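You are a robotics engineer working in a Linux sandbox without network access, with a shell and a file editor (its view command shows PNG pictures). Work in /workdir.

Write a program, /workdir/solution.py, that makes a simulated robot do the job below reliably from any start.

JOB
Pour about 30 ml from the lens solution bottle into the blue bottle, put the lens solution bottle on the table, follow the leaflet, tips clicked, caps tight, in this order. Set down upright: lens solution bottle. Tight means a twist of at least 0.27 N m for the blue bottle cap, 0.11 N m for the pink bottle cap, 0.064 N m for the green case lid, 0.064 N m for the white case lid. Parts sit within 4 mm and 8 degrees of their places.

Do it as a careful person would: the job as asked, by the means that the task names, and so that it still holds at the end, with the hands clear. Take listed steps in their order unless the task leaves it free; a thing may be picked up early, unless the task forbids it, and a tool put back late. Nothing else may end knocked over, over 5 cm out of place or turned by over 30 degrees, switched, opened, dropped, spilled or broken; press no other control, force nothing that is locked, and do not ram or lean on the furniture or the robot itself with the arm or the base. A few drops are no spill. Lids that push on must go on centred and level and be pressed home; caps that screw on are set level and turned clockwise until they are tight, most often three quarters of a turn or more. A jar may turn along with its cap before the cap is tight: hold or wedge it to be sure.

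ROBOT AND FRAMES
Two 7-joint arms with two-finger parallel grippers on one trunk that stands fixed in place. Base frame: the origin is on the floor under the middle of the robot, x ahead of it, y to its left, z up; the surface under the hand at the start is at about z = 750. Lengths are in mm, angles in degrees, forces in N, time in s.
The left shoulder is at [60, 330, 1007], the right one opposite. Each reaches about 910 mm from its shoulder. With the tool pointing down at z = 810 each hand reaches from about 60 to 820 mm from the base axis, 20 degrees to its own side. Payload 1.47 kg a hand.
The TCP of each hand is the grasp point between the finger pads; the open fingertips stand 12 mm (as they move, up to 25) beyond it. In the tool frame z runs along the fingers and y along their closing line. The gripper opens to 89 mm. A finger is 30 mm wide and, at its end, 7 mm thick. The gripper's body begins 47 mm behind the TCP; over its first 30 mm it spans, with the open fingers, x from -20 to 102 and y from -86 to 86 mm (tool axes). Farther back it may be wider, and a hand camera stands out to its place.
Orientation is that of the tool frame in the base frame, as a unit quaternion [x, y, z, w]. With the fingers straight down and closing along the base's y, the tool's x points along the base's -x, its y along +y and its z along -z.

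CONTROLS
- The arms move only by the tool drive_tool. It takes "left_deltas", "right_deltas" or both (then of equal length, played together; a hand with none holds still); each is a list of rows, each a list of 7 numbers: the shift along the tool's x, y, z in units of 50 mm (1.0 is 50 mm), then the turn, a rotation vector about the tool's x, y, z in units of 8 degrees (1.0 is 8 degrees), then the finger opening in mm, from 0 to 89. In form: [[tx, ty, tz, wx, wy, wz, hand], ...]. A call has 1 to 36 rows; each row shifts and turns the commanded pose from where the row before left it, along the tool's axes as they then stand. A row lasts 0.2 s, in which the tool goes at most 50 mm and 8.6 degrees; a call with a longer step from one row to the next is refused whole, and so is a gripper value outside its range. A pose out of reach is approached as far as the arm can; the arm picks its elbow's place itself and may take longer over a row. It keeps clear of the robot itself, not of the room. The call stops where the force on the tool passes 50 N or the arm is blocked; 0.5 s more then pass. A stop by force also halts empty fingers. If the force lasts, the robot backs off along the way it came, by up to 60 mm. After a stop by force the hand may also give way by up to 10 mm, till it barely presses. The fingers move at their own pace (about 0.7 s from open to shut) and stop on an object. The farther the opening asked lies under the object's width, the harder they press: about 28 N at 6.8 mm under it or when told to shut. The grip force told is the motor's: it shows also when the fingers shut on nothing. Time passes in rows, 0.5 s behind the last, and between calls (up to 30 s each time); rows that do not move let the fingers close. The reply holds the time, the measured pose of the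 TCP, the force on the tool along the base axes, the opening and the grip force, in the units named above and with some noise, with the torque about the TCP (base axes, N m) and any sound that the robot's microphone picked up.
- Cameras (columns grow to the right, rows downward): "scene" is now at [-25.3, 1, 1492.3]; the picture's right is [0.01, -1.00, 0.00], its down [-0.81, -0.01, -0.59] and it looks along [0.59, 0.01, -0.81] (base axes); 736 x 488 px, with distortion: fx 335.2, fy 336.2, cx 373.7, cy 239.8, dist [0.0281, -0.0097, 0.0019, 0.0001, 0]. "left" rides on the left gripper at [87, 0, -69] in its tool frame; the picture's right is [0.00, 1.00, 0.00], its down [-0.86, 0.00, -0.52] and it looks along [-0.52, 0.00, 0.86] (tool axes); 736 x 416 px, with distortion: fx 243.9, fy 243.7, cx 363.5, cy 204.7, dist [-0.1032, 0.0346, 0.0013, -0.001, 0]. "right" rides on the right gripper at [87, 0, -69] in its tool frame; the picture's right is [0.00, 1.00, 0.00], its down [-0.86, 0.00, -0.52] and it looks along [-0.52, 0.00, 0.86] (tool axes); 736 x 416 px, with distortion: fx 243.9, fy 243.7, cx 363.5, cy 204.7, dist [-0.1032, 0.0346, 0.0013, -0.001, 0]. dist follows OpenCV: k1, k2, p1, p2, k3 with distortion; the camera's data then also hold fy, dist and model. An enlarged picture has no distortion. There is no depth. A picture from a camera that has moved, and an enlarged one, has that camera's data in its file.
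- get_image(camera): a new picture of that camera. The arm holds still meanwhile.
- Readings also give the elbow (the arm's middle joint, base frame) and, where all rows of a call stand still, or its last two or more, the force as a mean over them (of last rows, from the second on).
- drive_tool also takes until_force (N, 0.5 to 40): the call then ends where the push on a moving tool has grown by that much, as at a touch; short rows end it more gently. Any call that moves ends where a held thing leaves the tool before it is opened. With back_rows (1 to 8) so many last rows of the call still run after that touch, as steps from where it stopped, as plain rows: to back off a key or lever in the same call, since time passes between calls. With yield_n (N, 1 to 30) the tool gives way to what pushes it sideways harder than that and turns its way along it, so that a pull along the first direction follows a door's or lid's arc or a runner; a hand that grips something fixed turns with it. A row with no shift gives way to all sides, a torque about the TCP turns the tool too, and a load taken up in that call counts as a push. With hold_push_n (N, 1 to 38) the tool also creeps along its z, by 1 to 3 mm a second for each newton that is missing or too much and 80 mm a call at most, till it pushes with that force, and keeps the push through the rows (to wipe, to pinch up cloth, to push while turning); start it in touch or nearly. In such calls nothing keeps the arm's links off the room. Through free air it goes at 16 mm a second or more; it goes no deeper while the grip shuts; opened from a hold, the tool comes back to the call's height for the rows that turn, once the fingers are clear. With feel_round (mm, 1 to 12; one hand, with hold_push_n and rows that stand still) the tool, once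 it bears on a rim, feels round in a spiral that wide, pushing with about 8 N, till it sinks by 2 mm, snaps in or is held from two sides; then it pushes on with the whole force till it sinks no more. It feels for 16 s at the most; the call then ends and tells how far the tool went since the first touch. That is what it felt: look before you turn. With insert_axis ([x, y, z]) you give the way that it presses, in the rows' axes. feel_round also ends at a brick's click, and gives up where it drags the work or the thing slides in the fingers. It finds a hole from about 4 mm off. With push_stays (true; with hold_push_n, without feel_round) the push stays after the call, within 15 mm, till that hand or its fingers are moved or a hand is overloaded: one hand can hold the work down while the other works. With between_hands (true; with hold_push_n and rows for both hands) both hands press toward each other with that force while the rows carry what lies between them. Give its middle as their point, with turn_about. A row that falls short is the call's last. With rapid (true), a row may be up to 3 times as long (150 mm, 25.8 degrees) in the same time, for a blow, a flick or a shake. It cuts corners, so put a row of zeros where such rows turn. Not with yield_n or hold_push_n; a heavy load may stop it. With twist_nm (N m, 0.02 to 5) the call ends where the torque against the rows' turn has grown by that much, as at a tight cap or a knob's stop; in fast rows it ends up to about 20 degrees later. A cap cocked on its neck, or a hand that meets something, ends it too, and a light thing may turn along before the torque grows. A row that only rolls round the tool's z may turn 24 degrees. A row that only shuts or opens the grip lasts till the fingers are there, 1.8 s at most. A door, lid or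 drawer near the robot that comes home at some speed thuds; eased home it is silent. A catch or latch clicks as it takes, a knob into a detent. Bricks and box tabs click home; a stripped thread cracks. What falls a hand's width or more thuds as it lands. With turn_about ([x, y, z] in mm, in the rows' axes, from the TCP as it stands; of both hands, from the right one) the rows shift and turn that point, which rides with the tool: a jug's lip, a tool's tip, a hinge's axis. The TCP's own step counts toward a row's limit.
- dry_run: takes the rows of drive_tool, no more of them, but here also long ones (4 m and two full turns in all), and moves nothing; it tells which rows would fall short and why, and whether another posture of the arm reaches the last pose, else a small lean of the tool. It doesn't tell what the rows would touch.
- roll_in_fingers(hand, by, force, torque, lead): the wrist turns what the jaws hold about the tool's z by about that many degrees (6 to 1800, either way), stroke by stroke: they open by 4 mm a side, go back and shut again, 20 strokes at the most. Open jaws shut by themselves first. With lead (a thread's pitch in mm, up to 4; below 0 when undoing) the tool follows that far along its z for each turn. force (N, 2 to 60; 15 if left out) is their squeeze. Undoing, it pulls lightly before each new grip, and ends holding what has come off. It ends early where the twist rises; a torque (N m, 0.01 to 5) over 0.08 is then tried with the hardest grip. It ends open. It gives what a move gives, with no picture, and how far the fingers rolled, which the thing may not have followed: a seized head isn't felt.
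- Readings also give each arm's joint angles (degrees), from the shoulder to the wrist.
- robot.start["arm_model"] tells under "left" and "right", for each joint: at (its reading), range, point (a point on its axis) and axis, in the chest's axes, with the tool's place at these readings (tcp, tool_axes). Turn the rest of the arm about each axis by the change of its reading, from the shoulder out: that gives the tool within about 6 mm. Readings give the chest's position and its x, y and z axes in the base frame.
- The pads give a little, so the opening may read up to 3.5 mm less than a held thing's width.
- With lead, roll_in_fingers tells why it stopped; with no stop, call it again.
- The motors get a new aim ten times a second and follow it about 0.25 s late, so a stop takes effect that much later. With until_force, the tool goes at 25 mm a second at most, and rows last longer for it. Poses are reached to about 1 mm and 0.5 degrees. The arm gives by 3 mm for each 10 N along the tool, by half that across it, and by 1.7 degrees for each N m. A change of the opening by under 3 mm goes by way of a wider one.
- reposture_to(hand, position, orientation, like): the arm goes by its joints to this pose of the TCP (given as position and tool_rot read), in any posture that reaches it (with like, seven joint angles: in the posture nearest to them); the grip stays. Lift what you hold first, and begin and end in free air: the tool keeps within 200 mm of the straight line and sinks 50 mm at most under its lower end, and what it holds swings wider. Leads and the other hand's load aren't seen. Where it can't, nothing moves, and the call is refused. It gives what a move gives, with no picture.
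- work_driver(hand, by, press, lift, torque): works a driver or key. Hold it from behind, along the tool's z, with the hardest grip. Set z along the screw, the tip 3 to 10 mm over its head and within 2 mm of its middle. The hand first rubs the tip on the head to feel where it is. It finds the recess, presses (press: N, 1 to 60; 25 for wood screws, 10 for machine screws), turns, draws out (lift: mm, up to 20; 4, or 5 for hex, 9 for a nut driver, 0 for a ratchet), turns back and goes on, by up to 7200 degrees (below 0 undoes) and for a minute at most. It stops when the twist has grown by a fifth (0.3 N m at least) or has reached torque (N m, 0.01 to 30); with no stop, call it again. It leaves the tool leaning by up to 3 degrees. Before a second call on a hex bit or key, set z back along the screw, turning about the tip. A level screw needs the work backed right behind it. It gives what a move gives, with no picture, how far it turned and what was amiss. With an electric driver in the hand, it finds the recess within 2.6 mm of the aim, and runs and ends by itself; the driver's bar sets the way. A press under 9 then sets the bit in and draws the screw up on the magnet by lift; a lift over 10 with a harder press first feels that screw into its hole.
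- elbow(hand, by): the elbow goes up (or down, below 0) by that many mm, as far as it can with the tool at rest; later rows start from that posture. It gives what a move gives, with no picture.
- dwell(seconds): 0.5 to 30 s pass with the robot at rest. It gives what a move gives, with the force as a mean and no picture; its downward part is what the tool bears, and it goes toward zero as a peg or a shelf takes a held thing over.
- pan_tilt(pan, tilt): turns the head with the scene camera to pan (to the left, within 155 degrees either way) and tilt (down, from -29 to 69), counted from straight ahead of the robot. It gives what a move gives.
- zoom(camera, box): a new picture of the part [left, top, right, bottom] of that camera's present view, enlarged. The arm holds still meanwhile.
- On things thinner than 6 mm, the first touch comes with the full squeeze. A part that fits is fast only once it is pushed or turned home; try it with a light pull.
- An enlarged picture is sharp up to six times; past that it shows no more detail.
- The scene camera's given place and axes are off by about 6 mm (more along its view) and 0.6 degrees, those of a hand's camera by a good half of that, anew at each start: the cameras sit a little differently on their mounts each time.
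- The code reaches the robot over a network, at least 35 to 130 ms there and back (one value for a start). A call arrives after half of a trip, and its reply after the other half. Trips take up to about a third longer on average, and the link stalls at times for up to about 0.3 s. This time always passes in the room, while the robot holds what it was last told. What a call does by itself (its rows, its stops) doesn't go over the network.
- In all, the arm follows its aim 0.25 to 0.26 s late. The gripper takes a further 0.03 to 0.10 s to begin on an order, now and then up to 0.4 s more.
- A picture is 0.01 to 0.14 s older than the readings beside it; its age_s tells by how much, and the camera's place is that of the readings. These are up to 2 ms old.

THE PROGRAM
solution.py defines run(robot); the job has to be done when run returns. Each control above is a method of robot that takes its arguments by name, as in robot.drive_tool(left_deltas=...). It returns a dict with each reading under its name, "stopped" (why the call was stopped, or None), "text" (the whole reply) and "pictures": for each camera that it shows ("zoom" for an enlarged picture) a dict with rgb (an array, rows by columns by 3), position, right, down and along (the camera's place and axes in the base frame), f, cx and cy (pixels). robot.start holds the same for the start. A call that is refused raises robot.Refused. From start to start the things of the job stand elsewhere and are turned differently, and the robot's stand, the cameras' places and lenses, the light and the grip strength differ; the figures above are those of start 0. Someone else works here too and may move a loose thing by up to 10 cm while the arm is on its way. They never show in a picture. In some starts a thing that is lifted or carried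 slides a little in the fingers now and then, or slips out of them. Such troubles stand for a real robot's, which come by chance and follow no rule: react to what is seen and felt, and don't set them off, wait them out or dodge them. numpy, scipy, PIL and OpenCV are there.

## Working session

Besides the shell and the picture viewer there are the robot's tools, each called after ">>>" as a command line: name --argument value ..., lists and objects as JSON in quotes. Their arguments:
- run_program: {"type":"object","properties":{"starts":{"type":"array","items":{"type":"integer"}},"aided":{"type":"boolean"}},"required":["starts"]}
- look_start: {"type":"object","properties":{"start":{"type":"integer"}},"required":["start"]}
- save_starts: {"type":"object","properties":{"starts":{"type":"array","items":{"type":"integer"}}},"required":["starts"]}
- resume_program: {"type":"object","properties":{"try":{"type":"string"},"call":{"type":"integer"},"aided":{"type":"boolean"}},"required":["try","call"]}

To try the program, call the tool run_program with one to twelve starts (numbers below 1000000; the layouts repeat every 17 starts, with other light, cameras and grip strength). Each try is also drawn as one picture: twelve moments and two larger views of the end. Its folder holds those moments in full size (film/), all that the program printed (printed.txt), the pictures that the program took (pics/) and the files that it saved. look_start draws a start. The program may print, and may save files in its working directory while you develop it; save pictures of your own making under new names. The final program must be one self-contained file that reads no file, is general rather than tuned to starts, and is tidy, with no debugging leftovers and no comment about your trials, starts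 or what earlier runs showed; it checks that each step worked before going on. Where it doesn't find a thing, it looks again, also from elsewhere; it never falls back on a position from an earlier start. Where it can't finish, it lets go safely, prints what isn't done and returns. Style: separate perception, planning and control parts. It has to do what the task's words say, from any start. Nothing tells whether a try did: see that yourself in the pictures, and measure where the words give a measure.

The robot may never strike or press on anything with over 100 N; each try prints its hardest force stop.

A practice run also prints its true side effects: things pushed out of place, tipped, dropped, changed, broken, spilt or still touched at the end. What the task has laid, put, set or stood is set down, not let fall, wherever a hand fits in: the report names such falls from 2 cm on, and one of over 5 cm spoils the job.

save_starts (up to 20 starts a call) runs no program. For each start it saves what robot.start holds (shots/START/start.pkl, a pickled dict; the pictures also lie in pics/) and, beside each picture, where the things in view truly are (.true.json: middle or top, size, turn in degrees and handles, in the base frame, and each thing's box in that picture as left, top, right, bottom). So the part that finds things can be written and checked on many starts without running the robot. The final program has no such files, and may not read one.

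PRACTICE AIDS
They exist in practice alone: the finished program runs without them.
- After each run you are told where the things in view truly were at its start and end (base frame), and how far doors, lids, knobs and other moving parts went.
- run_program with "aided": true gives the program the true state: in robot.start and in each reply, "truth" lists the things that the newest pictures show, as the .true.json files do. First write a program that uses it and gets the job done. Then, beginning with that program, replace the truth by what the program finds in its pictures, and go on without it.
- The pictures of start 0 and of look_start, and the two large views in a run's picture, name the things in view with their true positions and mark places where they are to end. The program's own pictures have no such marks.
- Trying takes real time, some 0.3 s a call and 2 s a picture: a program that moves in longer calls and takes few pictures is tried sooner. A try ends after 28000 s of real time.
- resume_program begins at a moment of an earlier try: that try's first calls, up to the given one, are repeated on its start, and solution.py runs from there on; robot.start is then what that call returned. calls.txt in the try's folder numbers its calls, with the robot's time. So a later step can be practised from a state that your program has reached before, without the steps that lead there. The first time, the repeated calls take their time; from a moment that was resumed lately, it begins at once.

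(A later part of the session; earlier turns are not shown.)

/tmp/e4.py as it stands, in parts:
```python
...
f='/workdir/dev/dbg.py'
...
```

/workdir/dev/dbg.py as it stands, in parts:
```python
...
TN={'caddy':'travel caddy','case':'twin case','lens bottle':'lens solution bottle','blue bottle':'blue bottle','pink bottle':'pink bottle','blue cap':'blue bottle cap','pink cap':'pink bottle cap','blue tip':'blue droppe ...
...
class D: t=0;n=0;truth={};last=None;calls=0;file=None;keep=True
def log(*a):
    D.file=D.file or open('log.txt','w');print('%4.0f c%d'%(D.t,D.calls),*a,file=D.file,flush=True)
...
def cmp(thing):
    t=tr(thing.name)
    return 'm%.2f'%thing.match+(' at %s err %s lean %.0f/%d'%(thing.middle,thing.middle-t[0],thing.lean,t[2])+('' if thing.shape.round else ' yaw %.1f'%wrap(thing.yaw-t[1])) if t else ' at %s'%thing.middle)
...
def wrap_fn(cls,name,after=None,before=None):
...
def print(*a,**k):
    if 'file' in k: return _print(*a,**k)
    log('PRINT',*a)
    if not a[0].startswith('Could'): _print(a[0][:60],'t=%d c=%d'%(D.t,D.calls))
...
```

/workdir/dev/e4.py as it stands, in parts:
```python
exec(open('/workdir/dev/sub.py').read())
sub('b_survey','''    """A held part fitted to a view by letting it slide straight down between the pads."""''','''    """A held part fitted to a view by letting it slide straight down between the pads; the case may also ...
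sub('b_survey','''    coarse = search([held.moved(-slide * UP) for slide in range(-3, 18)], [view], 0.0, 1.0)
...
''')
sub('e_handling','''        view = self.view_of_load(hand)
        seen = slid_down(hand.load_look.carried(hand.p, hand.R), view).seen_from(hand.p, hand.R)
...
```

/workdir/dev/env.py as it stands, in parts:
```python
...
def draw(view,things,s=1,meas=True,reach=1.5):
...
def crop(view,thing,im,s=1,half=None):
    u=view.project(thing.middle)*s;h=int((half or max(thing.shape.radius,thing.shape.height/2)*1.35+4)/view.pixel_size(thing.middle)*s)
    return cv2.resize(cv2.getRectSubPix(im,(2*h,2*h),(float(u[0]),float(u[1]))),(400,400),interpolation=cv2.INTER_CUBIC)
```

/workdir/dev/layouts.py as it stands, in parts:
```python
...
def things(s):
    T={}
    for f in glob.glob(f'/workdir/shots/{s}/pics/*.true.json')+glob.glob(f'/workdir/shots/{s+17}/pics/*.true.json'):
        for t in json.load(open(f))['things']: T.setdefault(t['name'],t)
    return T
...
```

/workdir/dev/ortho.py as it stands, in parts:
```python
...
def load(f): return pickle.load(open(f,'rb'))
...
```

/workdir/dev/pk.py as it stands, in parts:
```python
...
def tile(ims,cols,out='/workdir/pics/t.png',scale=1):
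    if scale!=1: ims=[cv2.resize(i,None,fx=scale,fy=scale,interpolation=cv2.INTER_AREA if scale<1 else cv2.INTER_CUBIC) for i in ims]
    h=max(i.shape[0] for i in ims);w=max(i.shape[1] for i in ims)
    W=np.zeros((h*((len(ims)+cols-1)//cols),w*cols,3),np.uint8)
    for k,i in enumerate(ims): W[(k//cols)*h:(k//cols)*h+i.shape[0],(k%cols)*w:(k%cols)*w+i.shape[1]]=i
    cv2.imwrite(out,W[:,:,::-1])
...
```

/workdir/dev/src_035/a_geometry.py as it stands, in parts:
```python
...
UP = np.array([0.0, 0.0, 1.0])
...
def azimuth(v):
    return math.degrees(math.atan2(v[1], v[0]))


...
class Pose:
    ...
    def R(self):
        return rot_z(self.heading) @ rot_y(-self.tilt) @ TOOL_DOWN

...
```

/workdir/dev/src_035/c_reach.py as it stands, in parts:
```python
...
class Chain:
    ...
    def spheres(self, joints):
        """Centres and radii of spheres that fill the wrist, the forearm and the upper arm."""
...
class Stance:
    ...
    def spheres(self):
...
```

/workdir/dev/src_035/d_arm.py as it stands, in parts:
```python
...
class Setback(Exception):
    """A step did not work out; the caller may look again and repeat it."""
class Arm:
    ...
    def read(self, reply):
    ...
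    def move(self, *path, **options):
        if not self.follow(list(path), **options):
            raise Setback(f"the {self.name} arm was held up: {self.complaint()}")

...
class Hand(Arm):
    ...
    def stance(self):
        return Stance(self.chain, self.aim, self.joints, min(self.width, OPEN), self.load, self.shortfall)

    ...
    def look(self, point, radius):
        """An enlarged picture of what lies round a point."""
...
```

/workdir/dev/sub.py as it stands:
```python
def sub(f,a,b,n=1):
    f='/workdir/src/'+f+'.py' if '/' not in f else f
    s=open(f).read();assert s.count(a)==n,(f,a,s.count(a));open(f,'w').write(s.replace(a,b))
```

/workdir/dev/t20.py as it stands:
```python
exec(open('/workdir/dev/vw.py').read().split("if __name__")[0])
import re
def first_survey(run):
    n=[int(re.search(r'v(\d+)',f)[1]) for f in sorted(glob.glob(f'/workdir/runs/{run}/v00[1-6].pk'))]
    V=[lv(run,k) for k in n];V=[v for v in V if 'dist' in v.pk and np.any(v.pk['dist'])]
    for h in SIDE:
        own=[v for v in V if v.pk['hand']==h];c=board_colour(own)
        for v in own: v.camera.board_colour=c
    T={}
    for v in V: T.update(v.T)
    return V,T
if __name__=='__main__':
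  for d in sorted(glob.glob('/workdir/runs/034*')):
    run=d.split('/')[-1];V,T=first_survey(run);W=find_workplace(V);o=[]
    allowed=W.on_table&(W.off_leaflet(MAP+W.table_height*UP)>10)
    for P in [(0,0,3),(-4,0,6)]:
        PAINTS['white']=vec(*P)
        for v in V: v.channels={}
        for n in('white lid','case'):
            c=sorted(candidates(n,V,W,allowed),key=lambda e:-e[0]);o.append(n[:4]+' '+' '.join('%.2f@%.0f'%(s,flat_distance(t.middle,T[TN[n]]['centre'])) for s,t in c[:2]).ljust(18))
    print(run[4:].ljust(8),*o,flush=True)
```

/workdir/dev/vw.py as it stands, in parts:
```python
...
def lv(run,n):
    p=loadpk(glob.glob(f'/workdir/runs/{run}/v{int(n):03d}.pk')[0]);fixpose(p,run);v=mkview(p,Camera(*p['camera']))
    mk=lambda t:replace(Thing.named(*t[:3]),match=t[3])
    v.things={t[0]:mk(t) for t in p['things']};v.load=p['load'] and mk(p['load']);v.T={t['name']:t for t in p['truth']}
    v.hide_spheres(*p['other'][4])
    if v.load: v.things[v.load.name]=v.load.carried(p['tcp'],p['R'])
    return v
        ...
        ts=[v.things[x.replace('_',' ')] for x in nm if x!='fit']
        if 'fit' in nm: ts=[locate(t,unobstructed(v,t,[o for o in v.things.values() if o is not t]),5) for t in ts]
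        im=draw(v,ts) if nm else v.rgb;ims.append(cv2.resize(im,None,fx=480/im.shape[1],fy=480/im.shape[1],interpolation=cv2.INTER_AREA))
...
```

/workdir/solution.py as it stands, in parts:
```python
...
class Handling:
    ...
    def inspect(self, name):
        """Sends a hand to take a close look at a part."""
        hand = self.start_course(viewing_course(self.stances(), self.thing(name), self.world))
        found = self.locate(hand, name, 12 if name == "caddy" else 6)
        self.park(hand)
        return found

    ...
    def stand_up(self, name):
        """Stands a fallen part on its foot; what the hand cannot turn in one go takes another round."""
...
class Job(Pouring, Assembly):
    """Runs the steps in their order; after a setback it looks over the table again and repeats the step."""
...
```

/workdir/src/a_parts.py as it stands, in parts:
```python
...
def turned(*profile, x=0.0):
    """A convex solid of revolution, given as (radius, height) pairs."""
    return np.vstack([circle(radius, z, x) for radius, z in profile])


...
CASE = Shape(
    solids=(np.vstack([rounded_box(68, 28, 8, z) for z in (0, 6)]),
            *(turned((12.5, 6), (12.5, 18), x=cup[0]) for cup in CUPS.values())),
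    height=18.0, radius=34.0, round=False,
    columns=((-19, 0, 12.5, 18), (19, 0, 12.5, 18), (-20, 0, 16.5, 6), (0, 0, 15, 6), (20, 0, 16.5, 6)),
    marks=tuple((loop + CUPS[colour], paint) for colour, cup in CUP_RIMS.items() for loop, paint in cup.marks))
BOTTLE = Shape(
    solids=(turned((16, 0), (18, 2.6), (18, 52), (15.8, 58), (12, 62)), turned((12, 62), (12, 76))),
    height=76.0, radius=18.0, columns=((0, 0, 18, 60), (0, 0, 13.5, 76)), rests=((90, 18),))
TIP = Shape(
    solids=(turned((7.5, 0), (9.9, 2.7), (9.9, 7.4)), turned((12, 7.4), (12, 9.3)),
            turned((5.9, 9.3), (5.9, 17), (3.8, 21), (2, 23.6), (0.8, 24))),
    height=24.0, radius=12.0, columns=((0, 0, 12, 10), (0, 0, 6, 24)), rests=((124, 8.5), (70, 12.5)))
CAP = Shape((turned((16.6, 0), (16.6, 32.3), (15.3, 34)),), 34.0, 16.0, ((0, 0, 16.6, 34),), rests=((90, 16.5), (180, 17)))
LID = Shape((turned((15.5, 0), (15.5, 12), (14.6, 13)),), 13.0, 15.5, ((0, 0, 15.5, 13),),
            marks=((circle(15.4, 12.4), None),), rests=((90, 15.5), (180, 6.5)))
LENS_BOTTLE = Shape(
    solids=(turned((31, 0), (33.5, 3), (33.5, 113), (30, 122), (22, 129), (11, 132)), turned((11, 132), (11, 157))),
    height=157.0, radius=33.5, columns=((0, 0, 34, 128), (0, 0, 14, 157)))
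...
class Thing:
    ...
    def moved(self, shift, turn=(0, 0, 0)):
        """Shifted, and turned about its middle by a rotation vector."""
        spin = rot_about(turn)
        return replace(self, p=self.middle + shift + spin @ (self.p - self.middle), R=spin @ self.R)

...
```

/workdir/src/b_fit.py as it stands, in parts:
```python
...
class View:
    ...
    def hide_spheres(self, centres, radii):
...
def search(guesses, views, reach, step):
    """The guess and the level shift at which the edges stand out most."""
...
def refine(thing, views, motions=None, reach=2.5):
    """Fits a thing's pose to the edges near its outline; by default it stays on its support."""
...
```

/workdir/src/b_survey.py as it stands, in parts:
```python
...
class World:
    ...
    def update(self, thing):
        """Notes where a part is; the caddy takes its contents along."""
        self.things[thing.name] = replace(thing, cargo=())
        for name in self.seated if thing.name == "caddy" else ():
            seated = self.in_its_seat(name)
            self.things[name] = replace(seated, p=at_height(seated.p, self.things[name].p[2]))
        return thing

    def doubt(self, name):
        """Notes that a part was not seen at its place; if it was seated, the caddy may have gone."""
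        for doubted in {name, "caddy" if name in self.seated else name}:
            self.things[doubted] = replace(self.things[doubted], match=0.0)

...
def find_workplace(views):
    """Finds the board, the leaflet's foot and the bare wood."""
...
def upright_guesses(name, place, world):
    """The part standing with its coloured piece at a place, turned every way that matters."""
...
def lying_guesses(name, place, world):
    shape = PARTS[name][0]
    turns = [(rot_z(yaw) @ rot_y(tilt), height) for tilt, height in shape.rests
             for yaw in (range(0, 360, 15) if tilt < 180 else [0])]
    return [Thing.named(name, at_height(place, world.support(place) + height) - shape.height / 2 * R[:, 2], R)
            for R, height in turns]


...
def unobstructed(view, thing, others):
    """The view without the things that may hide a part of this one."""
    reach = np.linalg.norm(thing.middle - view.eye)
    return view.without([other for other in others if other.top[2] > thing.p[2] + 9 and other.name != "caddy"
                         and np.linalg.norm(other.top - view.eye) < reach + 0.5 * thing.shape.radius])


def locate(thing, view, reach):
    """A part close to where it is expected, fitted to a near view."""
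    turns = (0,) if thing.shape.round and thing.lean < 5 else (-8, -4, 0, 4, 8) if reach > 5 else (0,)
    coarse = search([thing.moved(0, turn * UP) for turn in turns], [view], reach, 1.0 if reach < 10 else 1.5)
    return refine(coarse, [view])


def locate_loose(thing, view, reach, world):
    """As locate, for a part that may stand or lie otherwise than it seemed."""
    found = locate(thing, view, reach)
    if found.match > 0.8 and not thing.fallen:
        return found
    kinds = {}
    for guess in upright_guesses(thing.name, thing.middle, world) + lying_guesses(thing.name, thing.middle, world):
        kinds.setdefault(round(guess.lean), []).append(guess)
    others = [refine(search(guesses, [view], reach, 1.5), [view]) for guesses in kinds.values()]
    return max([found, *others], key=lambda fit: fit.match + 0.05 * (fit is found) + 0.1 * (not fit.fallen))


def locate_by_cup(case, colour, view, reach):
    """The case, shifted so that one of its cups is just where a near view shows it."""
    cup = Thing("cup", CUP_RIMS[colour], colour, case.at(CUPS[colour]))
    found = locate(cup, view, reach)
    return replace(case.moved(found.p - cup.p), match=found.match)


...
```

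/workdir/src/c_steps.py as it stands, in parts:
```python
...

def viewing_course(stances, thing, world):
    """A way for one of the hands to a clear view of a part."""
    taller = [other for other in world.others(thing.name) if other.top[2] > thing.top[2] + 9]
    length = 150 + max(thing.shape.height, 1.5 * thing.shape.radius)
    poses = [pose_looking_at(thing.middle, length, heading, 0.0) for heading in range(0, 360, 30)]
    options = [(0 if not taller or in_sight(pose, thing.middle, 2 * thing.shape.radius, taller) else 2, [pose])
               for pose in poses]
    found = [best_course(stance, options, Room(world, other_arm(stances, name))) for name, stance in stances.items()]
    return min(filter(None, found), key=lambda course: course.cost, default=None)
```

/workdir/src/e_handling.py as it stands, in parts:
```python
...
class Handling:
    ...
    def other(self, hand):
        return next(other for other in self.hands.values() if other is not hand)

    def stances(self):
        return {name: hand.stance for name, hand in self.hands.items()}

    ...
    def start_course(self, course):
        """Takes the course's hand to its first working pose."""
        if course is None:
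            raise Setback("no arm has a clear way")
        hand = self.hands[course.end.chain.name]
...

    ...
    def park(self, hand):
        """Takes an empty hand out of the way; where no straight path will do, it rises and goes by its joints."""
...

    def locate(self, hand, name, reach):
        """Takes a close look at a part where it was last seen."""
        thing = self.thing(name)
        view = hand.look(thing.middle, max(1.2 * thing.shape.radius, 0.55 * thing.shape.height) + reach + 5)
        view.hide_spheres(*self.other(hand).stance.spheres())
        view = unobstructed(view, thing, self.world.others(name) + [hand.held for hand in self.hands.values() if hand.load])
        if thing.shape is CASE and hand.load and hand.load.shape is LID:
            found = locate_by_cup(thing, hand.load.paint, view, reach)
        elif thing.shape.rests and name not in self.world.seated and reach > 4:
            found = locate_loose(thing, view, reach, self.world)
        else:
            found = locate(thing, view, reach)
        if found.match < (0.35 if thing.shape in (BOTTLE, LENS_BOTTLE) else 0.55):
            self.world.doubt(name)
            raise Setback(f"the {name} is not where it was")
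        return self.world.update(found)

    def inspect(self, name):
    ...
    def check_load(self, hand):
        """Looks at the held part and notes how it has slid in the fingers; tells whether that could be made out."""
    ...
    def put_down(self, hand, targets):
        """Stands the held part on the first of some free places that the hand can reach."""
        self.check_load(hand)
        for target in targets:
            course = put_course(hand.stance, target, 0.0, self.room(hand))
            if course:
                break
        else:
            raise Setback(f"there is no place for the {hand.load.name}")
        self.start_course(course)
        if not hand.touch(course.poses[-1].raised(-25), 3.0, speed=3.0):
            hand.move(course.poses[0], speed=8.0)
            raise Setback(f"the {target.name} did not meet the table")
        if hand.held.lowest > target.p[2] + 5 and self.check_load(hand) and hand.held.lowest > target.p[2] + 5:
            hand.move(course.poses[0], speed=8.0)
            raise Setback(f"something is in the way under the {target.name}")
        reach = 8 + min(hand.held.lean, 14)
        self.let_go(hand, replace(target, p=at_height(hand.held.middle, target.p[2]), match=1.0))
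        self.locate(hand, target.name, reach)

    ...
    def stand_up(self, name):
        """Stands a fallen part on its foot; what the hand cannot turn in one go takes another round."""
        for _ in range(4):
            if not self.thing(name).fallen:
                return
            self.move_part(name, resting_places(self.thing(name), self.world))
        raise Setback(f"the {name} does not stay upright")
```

View /workdir/pics/t.png

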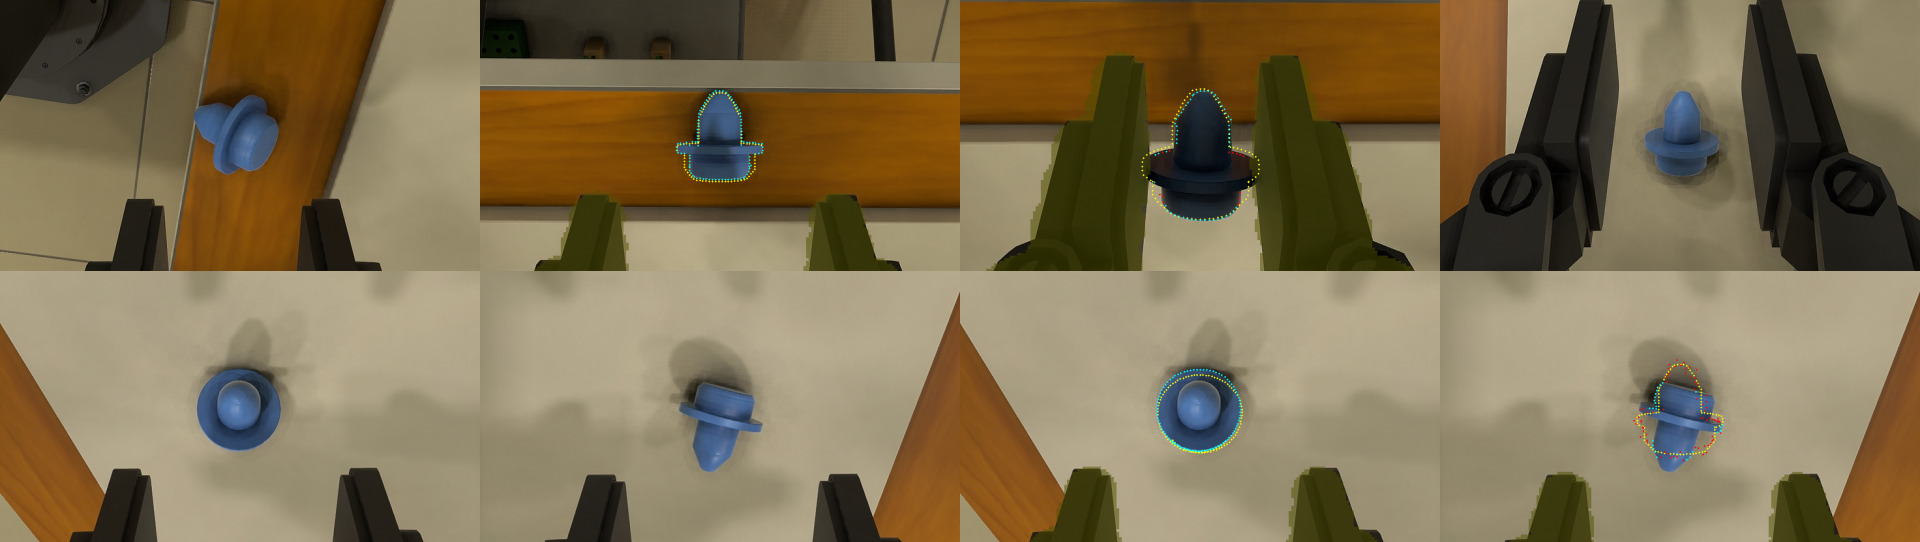

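```bash
cd /workdir; cat > dev/e5.py <<'EOF'
exec(open('/workdir/dev/sub.py').read())
sub('a_parts','turned((7.5, 0), (9.9, 2.7), (9.9, 7.4))','turned((7.4, 0), (9.1, 2.0), (9.1, 7.4))')
sub('a_parts','rests=((124, 8.5), (70, 12.5))','rests=((124, 8.8), (57, 12.6))')
sub('b_survey','''def locate(thing, view, reach):
    """A part close to where it is expected, fitted to a near view."""
    turns = (0,) if thing.shape.round and thing.lean < 5 else (-8, -4, 0, 4, 8) if reach > 5 else (0,)
    coarse = search([thing.moved(0, turn * UP) for turn in turns], [view], reach, 1.0 if reach < 10 else 1.5)
    return refine(coarse, [view])


def locate_loose(thing, view, reach, world):
    """As locate, for a part that may stand or lie otherwise than it seemed."""
    found = locate(thing, view, reach)
    if found.match > 0.8 and not thing.fallen:
        return found
    kinds = {}
    for guess in upright_guesses(thing.name, thing.middle, world) + lying_guesses(thing.name, thing.middle, world):
        kinds.setdefault(round(guess.lean), []).append(guess)
    others = [refine(search(guesses, [view], reach, 1.5), [view]) for guesses in kinds.values()]
    return max([found, *others], key=lambda fit: fit.match + 0.05 * (fit is found) + 0.1 * (not fit.fallen))
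''','''def locate(thing, views, reach):
    """A part close to where it is expected, fitted to near views."""
    turns = (0,) if thing.shape.round and thing.lean < 5 else (-8, -4, 0, 4, 8) if reach > 5 else (0,)
    coarse = search([thing.moved(0, turn * UP) for turn in turns], views, reach, 1.0 if reach < 10 else 1.5)
    return refine(coarse, views)


def locate_loose(thing, views, reach, world):
    """As locate, for a part that may stand or lie otherwise than it seemed."""
    found = locate(thing, views, reach)
    if found.match > 0.8:
        return found
    kinds = {}
    for guess in upright_guesses(thing.name, thing.middle, world) + lying_guesses(thing.name, thing.middle, world):
        kinds.setdefault(round(guess.lean), []).append(guess)
    others = [refine(search(guesses, views, reach, 1.5), views) for guesses in kinds.values()]
    return max([found, *others], key=lambda fit: fit.match + 0.05 * (fit is found) + 0.1 * (not fit.fallen))
''')
sub('b_survey','found = locate(cup, view, reach)','found = locate(cup, [view], reach)')
sub('c_steps','''def viewing_course(stances, thing, world):
    """A way for one of the hands to a clear view of a part."""''','''def viewing_course(stances, thing, world, headings=range(0, 360, 30)):
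    """A way for one of the hands to a clear view of a part."""''')
sub('c_steps','for heading in range(0, 360, 30)]\n    options = [(0 if not taller','for heading in headings]\n    options = [(0 if not taller')
sub('e_handling','''    def locate(self, hand, name, reach):
        """Takes a close look at a part where it was last seen."""
        thing = self.thing(name)
        view = hand.look(thing.middle, max(1.2 * thing.shape.radius, 0.55 * thing.shape.height) + reach + 5)
        view.hide_spheres(*self.other(hand).stance.spheres())
        view = unobstructed(view, thing, self.world.others(name) + [hand.held for hand in self.hands.values() if hand.load])
        if thing.shape is CASE and hand.load and hand.load.shape is LID:
            found = locate_by_cup(thing, hand.load.paint, view, reach)
        elif thing.shape.rests and name not in self.world.seated and reach > 4:
            found = locate_loose(thing, view, reach, self.world)
        else:
            found = locate(thing, view, reach)
        if found.match < (0.35 if thing.shape in (BOTTLE, LENS_BOTTLE) else 0.55):
            self.world.doubt(name)
            raise Setback(f"the {name} is not where it was")
        return self.world.update(found)
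''','''    def view_of_part(self, hand, thing, reach):
        view = hand.look(thing.middle, max(1.2 * thing.shape.radius, 0.55 * thing.shape.height) + reach + 5)
        view.hide_spheres(*self.other(hand).stance.spheres())
        held = [hand.held for hand in self.hands.values() if hand.load]
        return unobstructed(view, thing, self.world.others(thing.name) + held)

    def accept(self, found):
        if found.match < (0.35 if found.shape in (BOTTLE, LENS_BOTTLE) else 0.55):
            self.world.doubt(found.name)
            raise Setback(f"the {found.name} is not where it was")
        return self.world.update(found)

    def locate(self, hand, name, reach):
        """Takes a close look at a part where it was last seen."""
        thing = self.thing(name)
        view = self.view_of_part(hand, thing, reach)
        if thing.shape is CASE and hand.load and hand.load.shape is LID:
            return self.accept(locate_by_cup(thing, hand.load.paint, view, reach))
        if thing.shape.rests and name not in self.world.seated and reach > 4:
            return self.accept(locate_loose(thing, [view], reach, self.world))
        return self.accept(locate(thing, [view], reach))

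    def examine(self, name):
        """Finds how a fallen part rests. That takes views from two sides: in one, it can pass for its mirror image."""
        thing, views = self.thing(name), []
        for side in (0, 90):
            headings = [side + turn for turn in (-20, 0, 20, 160, 180, 200)]
            hand = self.start_course(viewing_course(self.stances(), thing, self.world, headings))
            views.append(self.view_of_part(hand, thing, 15))
            self.park(hand)
        return self.accept(locate_loose(thing, views, 15, self.world))
''')
sub('e_handling','''            if not self.thing(name).fallen:
                return
''','''            if not (self.thing(name).fallen and self.examine(name).fallen):
                return
''')
sub('/workdir/dev/vw.py',"locate(t,unobstructed(v,t,[o for o in v.things.values() if o is not t]),5)","locate(t,[unobstructed(v,t,[o for o in v.things.values() if o is not t])],5)")
EOF
python3 dev/e5.py; cat > dev/t26.py <<'EOF'
exec(open('/workdir/dev/vw.py').read().split("if __name__")[0])
exec(open('/workdir/dev/t20.py').read().split("import re")[1].split("if __name__")[0]);import re
run='035_start10';W=find_workplace(first_survey(run)[0]);ims=[]
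for ns in [(72,),(78,),(72,78),(81,),(82,),(89,),(96,),(103,),(82,89),(89,96),(96,103),(81,82)]:
    V=[lv(run,n) for n in ns];t=V[0].things['blue tip'];T=V[0].T[TN['blue tip']];kinds={}
    for g in upright_guesses(t.name,t.middle,W)+lying_guesses(t.name,t.middle,W): kinds.setdefault(round(g.lean),[]).append(g)
    F=[refine(search(g,V,15,1.5),V) for g in kinds.values()]
    print(ns,T['tilt'],*['| %d m%.2f az%.0f e%s'%(f.lean,f.match,azimuth(f.R[:,2]),(f.middle-T['centre']).round(1)) for f in F])
    if ns in[(72,),(78,),(89,),(103,)]: f=max(F,key=lambda f:f.match);ims.append(crop(V[0],f,draw(V[0],[f],2),2))
tile(ims,4)
EOF
python3 dev/t26.py
```

```text
(72,) 124 | 0 m0.40 az0 e[ 1.9 -2.4  4. ] | 123 m0.91 az-179 e[-0.1  0.3  0.8] | 57 m0.60 az148 e[0.  1.9 4.6]
(78,) 124 | 0 m0.29 az0 e[4.  0.1 4. ] | 124 m0.86 az-179 e[-0.9  0.   0.8] | 57 m0.27 az125 e[-1.   2.5  4.6]
(72, 78) 124 | 0 m0.28 az0 e[ 2.1 -1.1  4. ] | 123 m0.89 az-179 e[-0.3  0.2  0.8] | 57 m0.43 az129 e[0.2 2.6 4.6]
(81,) 57 | 0 m0.46 az0 e[-0.2 -0.5 -1. ] | 123 m0.40 az-10 e[ 1.5 -1.3 -4.2] | 57 m0.91 az78 e[ 0.   0.6 -0.4]
(82,) 57 | 0 m0.56 az0 e[-1.2 -3.1 -1. ] | 124 m0.85 az-87 e[-0.9 -4.9 -4.2] | 57 m1.00 az79 e[-0.4  0.8 -0.4]
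(89,) 57 | 0 m0.31 az0 e[-0.3  1.3 -1. ] | 124 m0.30 az26 e[ 1.7 -0.5 -4.2] | 57 m0.83 az76 e[-0.7  0.3 -0.4]
(96,) 57 | 0 m0.35 az0 e[-1.6 -3.7 -1. ] | 124 m0.89 az-101 e[-1.4 -5.5 -4.2] | 57 m0.94 az78 e[-0.3  0.4 -0.4]
(103,) 57 | 0 m0.37 az0 e[ 0.   2.7 -1. ] | 123 m0.24 az53 e[ 0.   4.1 -4.2] | 57 m0.68 az77 e[-0.5  0.3 -0.4]
(82, 89) 57 | 0 m0.32 az0 e[-1.2 -3.  -1. ] | 124 m0.57 az-102 e[-1.6 -5.  -4.2] | 57 m0.82 az80 e[-0.5  0.7 -0.4]
(89, 96) 57 | 0 m0.24 az0 e[-2.1 -3.5 -1. ] | 123 m0.55 az-101 e[-1.4 -5.5 -4.2] | 57 m0.86 az79 e[-0.4  0.4 -0.4]
(96, 103) 57 | 0 m0.24 az0 e[-1.6 -3.6 -1. ] | 124 m0.53 az-101 e[-1.4 -5.5 -4.2] | 57 m0.79 az79 e[-0.4  0.4 -0.4]
(81, 82) 57 | 0 m0.40 az0 e[-1.1 -3.1 -1. ] | 124 m0.65 az-102 e[-1.5 -5.1 -4.2] | 57 m0.97 az76 e[-0.1  0.7 -0.4]
```

View /workdir/pics/t.png

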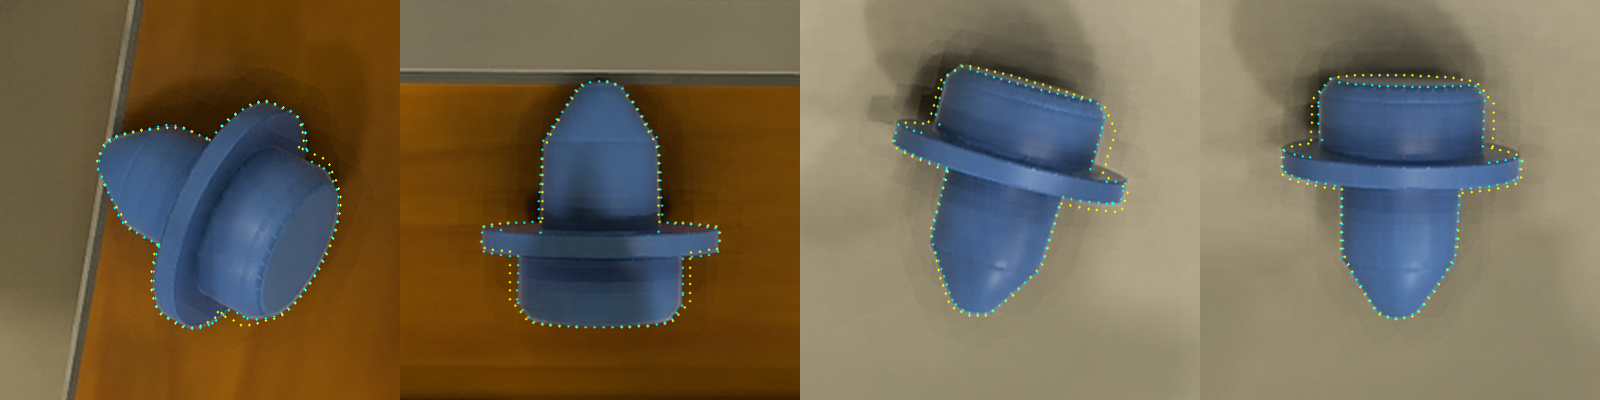

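```bash
cd /workdir; python3 - <<'EOF'
exec(open('/workdir/dev/sub.py').read())
sub('a_parts','turned((7.4, 0), (9.1, 2.0), (9.1, 7.4))','turned((7.2, 0), (8.3, 1.4), (8.3, 7.4))')
s=open('/workdir/dev/dbg.py').read()
s+="wrap_fn(Handling,'examine',lambda r,s,n:log(' v%d'%D.n,'examined',n,cmp(r)))\n"
open('/workdir/dev/dbg.py','w').write(s)
EOF
cat > dev/p_right.py <<'EOF'
Job.steps=lambda s:[("find",s.get_ready),("right",lambda:s.stand_up("blue tip")),("look",lambda:s.inspect("blue tip"))]
Job.ATTEMPTS=3
EOF
cat src/*.py dev/dbg.py dev/p_right.py > solution.py
```

```text
(no output)
```

>>> run_program --starts '[10]' --aided true

```text
start 10: the program ran to its end; ended at 169 s after 104 calls; force stops 0; side effects: none; picture: runs/036_start10/film.png
truly, at the start (base frame, mm): lens solution bottle middle [498.0, 467.0, 828.0], turned 84.0 degrees; blue bottle middle [330.0, -29.0, 796.0], turned 151.0 degrees; table top [715.0, 130.0, 750.0], turned -90.0 degrees; travel caddy middle [419.0, -11.0, 772.0], turned -90.0 degrees; pink bottle middle [318.0, 73.0, 796.0], turned -7.0 degrees; twin case middle [538.0, 181.0, 767.0], turned -45.0 degrees; blue dropper tip middle [274.0, 206.0, 758.0], turned 130.0 degrees; blue bottle cap middle [530.0, 75.0, 775.0], turned 47.0 degrees; pink dropper tip middle [345.0, -280.0, 770.0], turned 144.0 degrees; pink bottle cap middle [622.0, 42.0, 775.0], turned 137.0 degrees; green case lid middle [577.0, -117.0, 764.0], turned 176.0 degrees; white case lid middle [480.0, -249.0, 764.0], turned 74.0 degrees; cream work board middle [474.0, -11.0, 754.0], turned -90.0 degrees
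truly, at the end (base frame, mm): lens solution bottle middle [498.0, 467.0, 828.0], turned 84.0 degrees; blue bottle middle [330.0, -29.0, 796.0], turned 151.0 degrees; table top [715.0, 130.0, 750.0], turned -90.0 degrees; travel caddy middle [419.0, -11.0, 772.0], turned -90.0 degrees; pink bottle middle [318.0, 73.0, 796.0], turned -7.0 degrees; twin case middle [538.0, 181.0, 767.0], turned -45.0 degrees; blue dropper tip middle [274.0, 206.0, 758.0], turned 130.0 degrees; blue bottle cap middle [530.0, 75.0, 775.0], turned 47.0 degrees; pink dropper tip middle [345.0, -280.0, 770.0], turned 144.0 degrees; pink bottle cap middle [622.0, 42.0, 775.0], turned 137.0 degrees; green case lid middle [577.0, -117.0, 764.0], turned 176.0 degrees; white case lid middle [480.0, -249.0, 764.0], turned 74.0 degrees
The job is done. t=169 c=104
```

```bash
cd /workdir; cut -c1-330 runs/036_start10/log.txt; python3 dev/vw.py 2 036_10:$(ls runs/036_start10/v*.pk | tail -1 | grep -o '[0-9]*.pk' | cut -c1-3):blue_tip
```

```text
   0 c0 STEP find
  62 c39 survey caddy 2/0.58 white lid 2/0.71 blue tip 2/0.50 blue cap 1/0.51 green lid 1/0.43 pink tip 1/0.65 lens bottle 0/0.36 pink cap 2/0.52 case 0/0.43 blue bottle 2/0.50 pink bottle 1/0.45 106
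 111 c66 cal left [-0.86  1.81  3.94] [-0.02  0.1   0.47] m0.92 at [419.53 -11.34 771.66] err [ 0.53 -0.34 -0.34] lean 0/0 yaw -0.0
 152 c94 cal right [-1.75 -2.28  0.08] [-0.24 -0.01 -0.11] m0.90 at [419.43 -11.21 771.86] err [ 0.43 -0.21 -0.14] lean 0/0 yaw 0.4
 152 c94 STEP right
 152 c94 STEP look
 160 c100  v17 see blue tip m0.59 at [275.67 206.02 762.  ] err [1.67 0.02 4.  ] lean 0/124 moved 0.4
 160 c100   refit m1.00 at [280.2  206.04 762.6 ] err [6.2  0.04 4.6 ] lean 57/124
 169 c104 STEP clear the hands
 169 c104 PRINT The job is done.
```

```bash
cd /workdir; cat > dev/p_right.py <<'EOF'
Job.steps=lambda s:[("find",s.get_ready),("look",lambda:s.inspect("blue tip")),("right",lambda:s.stand_up("blue tip")),("look",lambda:s.inspect("blue tip"))]
Job.ATTEMPTS=3
EOF
cat src/*.py dev/dbg.py dev/p_right.py > solution.py
```

```text
(no output)
```

>>> run_program --starts '[10]' --aided true

```text
start 10: the program ran to its end; ended at 368 s after 233 calls; force stops 0; side effects: set blue tip is still touched; picture: runs/037_start10/film.png
truly, at the start (base frame, mm): lens solution bottle middle [498.0, 467.0, 828.0], turned 84.0 degrees; blue bottle middle [330.0, -29.0, 796.0], turned 151.0 degrees; table top [715.0, 130.0, 750.0], turned -90.0 degrees; travel caddy middle [419.0, -11.0, 772.0], turned -90.0 degrees; pink bottle middle [318.0, 73.0, 796.0], turned -7.0 degrees; twin case middle [538.0, 181.0, 767.0], turned -45.0 degrees; blue dropper tip middle [274.0, 206.0, 758.0], turned 130.0 degrees; blue bottle cap middle [530.0, 75.0, 775.0], turned 47.0 degrees; pink dropper tip middle [345.0, -280.0, 770.0], turned 144.0 degrees; pink bottle cap middle [622.0, 42.0, 775.0], turned 137.0 degrees; green case lid middle [577.0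, -117.0, 764.0], turned 176.0 degrees; white case lid middle [480.0, -249.0, 764.0], turned 74.0 degrees; cream work board middle [474.0, -11.0, 754.0], turned -90.0 degrees
truly, at the end (base frame, mm): lens solution bottle middle [498.0, 467.0, 828.0], turned 84.0 degrees; blue bottle middle [330.0, -29.0, 796.0], turned 151.0 degrees; table top [715.0, 130.0, 750.0], turned -90.0 degrees; travel caddy middle [419.0, -11.0, 772.0], turned -90.0 degrees; pink bottle middle [318.0, 73.0, 796.0], turned -7.0 degrees; twin case middle [538.0, 181.0, 767.0], turned -45.0 degrees; blue dropper tip middle [365.0, 208.0, 797.0], turned -72.0 degrees; blue bottle cap middle [530.0, 75.0, 775.0], turned 47.0 degrees; pink dropper tip middle [345.0, -280.0, 770.0], turned 144.0 degrees; pink bottle cap middle [622.0, 42.0, 775.0], turned 137.0 degrees; white case lid middle [480.0, -249.0, 764.0], turned 74.0 degrees; cream work board middle [474.0, -11.0, 754.0], turned -90.0 degrees; lens solution bottle flip lid middle [705.0, 459.0, 771.0], turned to -0.0 degrees (shut 0.0, open 150.0); lens solution bottle cap middle [705.0, 458.0, 759.0], turned -95.0 degrees
truly, parts that move: lens solution bottle flip lid turns from 0 (shut) to 150 (open) degrees: -0 at the start, -0 to -0 on the way, -0 at the end
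Not done: right; look t=368 c=233
```

```bash
cd /workdir; grep -v veto runs/037_start10/log.txt | cut -c1-170 | tail -n +5
```

```text
 151 c94 STEP look
 160 c100  v17 see blue tip m0.59 at [275.8  206.07 762.  ] err [1.8  0.07 4.  ] lean 0/124 moved 0.5
 160 c100   refit m1.00 at [280.08 206.1  762.6 ] err [6.08 0.1  4.6 ] lean 57/124
 169 c104 STEP right
 201 c123  v19 see blue tip m0.82 at [279.95 206.08 762.6 ] err [5.95 0.08 4.6 ] lean 57/124 moved 0.2
 201 c123  v19 examined blue tip m0.82 at [279.95 206.08 762.6 ] err [5.95 0.08 4.6 ] lean 57/124
 201 c125 take blue tip right h1 t4 cost 5.7
 212 c129  v20 see blue tip m1.00 at [280.29 205.95 762.6 ] err [ 6.29 -0.05  4.6 ] lean 57/124 moved 0.3
 216 c131   touch False short [ 1.88 -0.3  -0.43] F [ 0.1 -0.6  0.4]
 219 c134   grip 23.6 28.0 [0.   0.06 0.  ]
 222 c137 put_down blue tip
 223 c139  v22 load blue tip True m1.00/1.00 s-0.3 true [-6.84 -0.64  3.7 ] lean 57/124 w 23.6
 235 c143   touch True short [-0.29  1.31 32.83] F [-0.4  0.   0.9]
 236 c145  v23 load blue tip True m1.00/1.00 s0.4 true [-7.06  0.13  3.4 ] lean 0/178 w 23.6
 238 c146    SETBACK in put_down something is in the way under the blue tip
 238 c146 PRINT Could not right at attempt 1: something is in the way under the blue tip
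 257 c160 survey caddy 0/0.91 white lid 1/0.74 green lid 4/0.74 blue cap 2/0.64 pink tip 1/0.69 pink cap 4/0.79 lens bottle 2/0.78 case 2/0.48 blue bottle 3/0.57 pink bot
 257 c160 put_down blue tip
 257 c161  v27 load blue tip True m1.00/1.00 s0.6 true [-7.21 -0.44  3.18] lean 0/178 w 23.6
 270 c165   touch True short [-0.1   0.17 32.73] F [0.4 0.1 0.8]
 271 c167  v28 load blue tip True m1.00/1.00 s0.4 true [-6.83 -0.11  3.6 ] lean 0/177 w 23.6
 273 c168    SETBACK in put_down something is in the way under the blue tip
 273 c168 PRINT Could not right at attempt 2: something is in the way under the blue tip
 284 c177 survey caddy 0/0.91 white lid 1/0.74 green lid 4/0.74 blue cap 256/0.28 pink tip 1/0.69 pink cap 4/0.86 lens bottle 2/0.84 case 2/0.44 blue bottle 4/0.62 pink b
 284 c177 put_down blue tip
 284 c178  v31 load blue tip True m1.00/1.00 s0.5 true [-6.25 -0.74  3.42] lean 0/177 w 23.6
 294 c182   touch True short [-0.6   0.07 32.83] F [0.1 0.  0.3]
 296 c184  v32 load blue tip True m1.00/1.00 s0.4 true [-6.72 -0.24  4.04] lean 0/177 w 23.6
 298 c185    SETBACK in put_down something is in the way under the blue tip
 298 c185 PRINT Could not right at attempt 3: something is in the way under the blue tip
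 298 c185 STEP clear the hands
 298 c185 put_down blue tip
 299 c187  v33 load blue tip True m1.00/1.00 s0.5 true [-6.56 -0.56  3.49] lean 0/177 w 23.6
 305 c191   touch True short [-0.6   0.67 32.63] F [ 0.  -0.4  0.8]
 306 c193  v34 load blue tip True m1.00/1.00 s0.4 true [-6.68 -0.83  3.63] lean 0/177 w 23.6
 308 c194    SETBACK in put_down something is in the way under the blue tip
 308 c194 PRINT Could not clear the hands at attempt 1: something is in the way under the blue tip
 327 c208 survey caddy 2/0.86 white lid 1/0.74 green lid 4/0.74 blue cap 256/0.28 pink tip 1/0.69 pink cap 4/0.94 lens bottle 1/0.71 case 2/0.42 blue bottle 3/0.70 pink b
 327 c208 put_down blue tip
 327 c209  v38 load blue tip True m1.00/1.00 s0.5 true [-7.34 -0.17  3.28] lean 0/177 w 23.6
 340 c213   touch True short [-0.4   0.77 32.73] F [0.  0.5 0. ]
 341 c215  v39 load blue tip True m1.00/1.00 s0.4 true [-7.21 -0.38  2.98] lean 0/177 w 23.6
 343 c216    SETBACK in put_down something is in the way under the blue tip
 343 c216 PRINT Could not clear the hands at attempt 2: something is in the way under the blue tip
 354 c225 survey caddy 2/0.86 white lid 1/0.74 green lid 4/0.74 blue cap 253/0.30 pink tip 1/0.69 pink cap 4/0.86 lens bottle 1/0.80 case 2/0.44 blue bottle 3/0.56 pink b
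 354 c225 put_down blue tip
 354 c226  v42 load blue tip True m1.00/1.00 s0.5 true [-6.59 -0.75  3.48] lean 0/177 w 23.6
 365 c230   touch True short [ 0.5   0.07 32.63] F [-0.5  0.   1.3]
 366 c232  v43 load blue tip True m1.00/1.00 s0.5 true [-6.54 -0.35  3.98] lean 0/177 w 23.6
 368 c233    SETBACK in put_down something is in the way under the blue tip
 368 c233 PRINT Could not clear the hands at attempt 3: something is in the way under the blue tip
 368 c233 PRINT Not done: right; look
```

```bash
cd /workdir; cat > dev/e6.py <<'EOF'
exec(open('/workdir/dev/sub.py').read())
sub('b_survey','''def locate_loose(thing, views, reach, world):
    """As locate, for a part that may stand or lie otherwise than it seemed."""
    found = locate(thing, views, reach)
    if found.match > 0.8:
        return found
    kinds = {}
    for guess in upright_guesses(thing.name, thing.middle, world) + lying_guesses(thing.name, thing.middle, world):
        kinds.setdefault(round(guess.lean), []).append(guess)
    others = [refine(search(guesses, views, reach, 1.5), views) for guesses in kinds.values()]
    return max([found, *others], key=lambda fit: fit.match + 0.05 * (fit is found) + 0.1 * (not fit.fallen))
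''','''def fits_by_rest(thing, views, reach, world):
    """A loose part fitted in each of the ways in which it can stand or lie."""
    rests = {}
    for guess in upright_guesses(thing.name, thing.middle, world) + lying_guesses(thing.name, thing.middle, world):
        rests.setdefault(round(guess.lean), []).append(guess)
    return [refine(search(guesses, views, reach, 1.5), views) for guesses in rests.values()]


def locate_loose(thing, views, reach, world):
    """As locate, for a part that may stand or lie otherwise than it seemed."""
    found = locate(thing, views, reach)
    others = fits_by_rest(thing, views, reach, world) if found.match < 0.8 else []
    return max([found, *others], key=lambda fit: fit.match + 0.05 * (fit is found) + 0.1 * (not fit.fallen))
''')
sub('e_handling','''        return self.accept(locate_loose(thing, views, 15, self.world))
''','''        return self.accept(max(fits_by_rest(thing, views, 15, self.world), key=lambda fit: fit.match))
''')
sub('e_handling','''        if hand.held.lowest > target.p[2] + 5 and self.check_load(hand) and hand.held.lowest > target.p[2] + 5:
            hand.move(course.poses[0], speed=8.0)
            raise Setback(f"something is in the way under the {target.name}")
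''','''        highest = target.p[2] + 5 + 5 * min(self.world.attempt, 2)
        if hand.held.lowest > highest and self.check_load(hand) and hand.held.lowest > highest:
            hand.move(course.poses[0], speed=8.0)
            raise Setback(f"something is in the way under the {target.name}")
''')
EOF
python3 dev/e6.py; cat > dev/t27.py <<'EOF'
exec(open('/workdir/dev/vw.py').read().split("if __name__")[0])
exec(open('/workdir/dev/t20.py').read().split("import re")[1].split("if __name__")[0]);import re
run='037_start10';W=find_workplace(first_survey(run)[0]);ims=[]
for ns in [(18,),(19,),(18,19)]:
    V=[lv(run,n) for n in ns];t=V[0].things['blue tip'];T=V[0].T[TN['blue tip']]
    F=fits_by_rest(t,V,15,W)
    print(ns,T['tilt'],*['| %d m%.2f az%.0f e%s'%(f.lean,f.match,azimuth(f.R[:,2]),(f.middle-T['centre']).round(1)) for f in F])
for f in F[1:]:
    for v in V: ims.append(crop(v,f,draw(v,[f],2),2))
tile(ims,4)
EOF
python3 dev/t27.py
```

```text
(18,) 124 | 0 m0.60 az0 e[1.7 0.1 4. ] | 124 m0.94 az-179 e[0.  0.  0.8] | 57 m1.00 az0 e[5.9 0.1 4.6]
(19,) 124 | 0 m0.38 az0 e[ 1.4 -1.4  4. ] | 124 m0.93 az-179 e[-0.3  0.   0.8] | 57 m0.88 az129 e[0.8 2.3 4.6]
(18, 19) 124 | 0 m0.49 az0 e[1.8 0.  4. ] | 124 m0.90 az-179 e[-0.1  0.1  0.8] | 57 m0.82 az1 e[5.9 0.1 4.6]
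```

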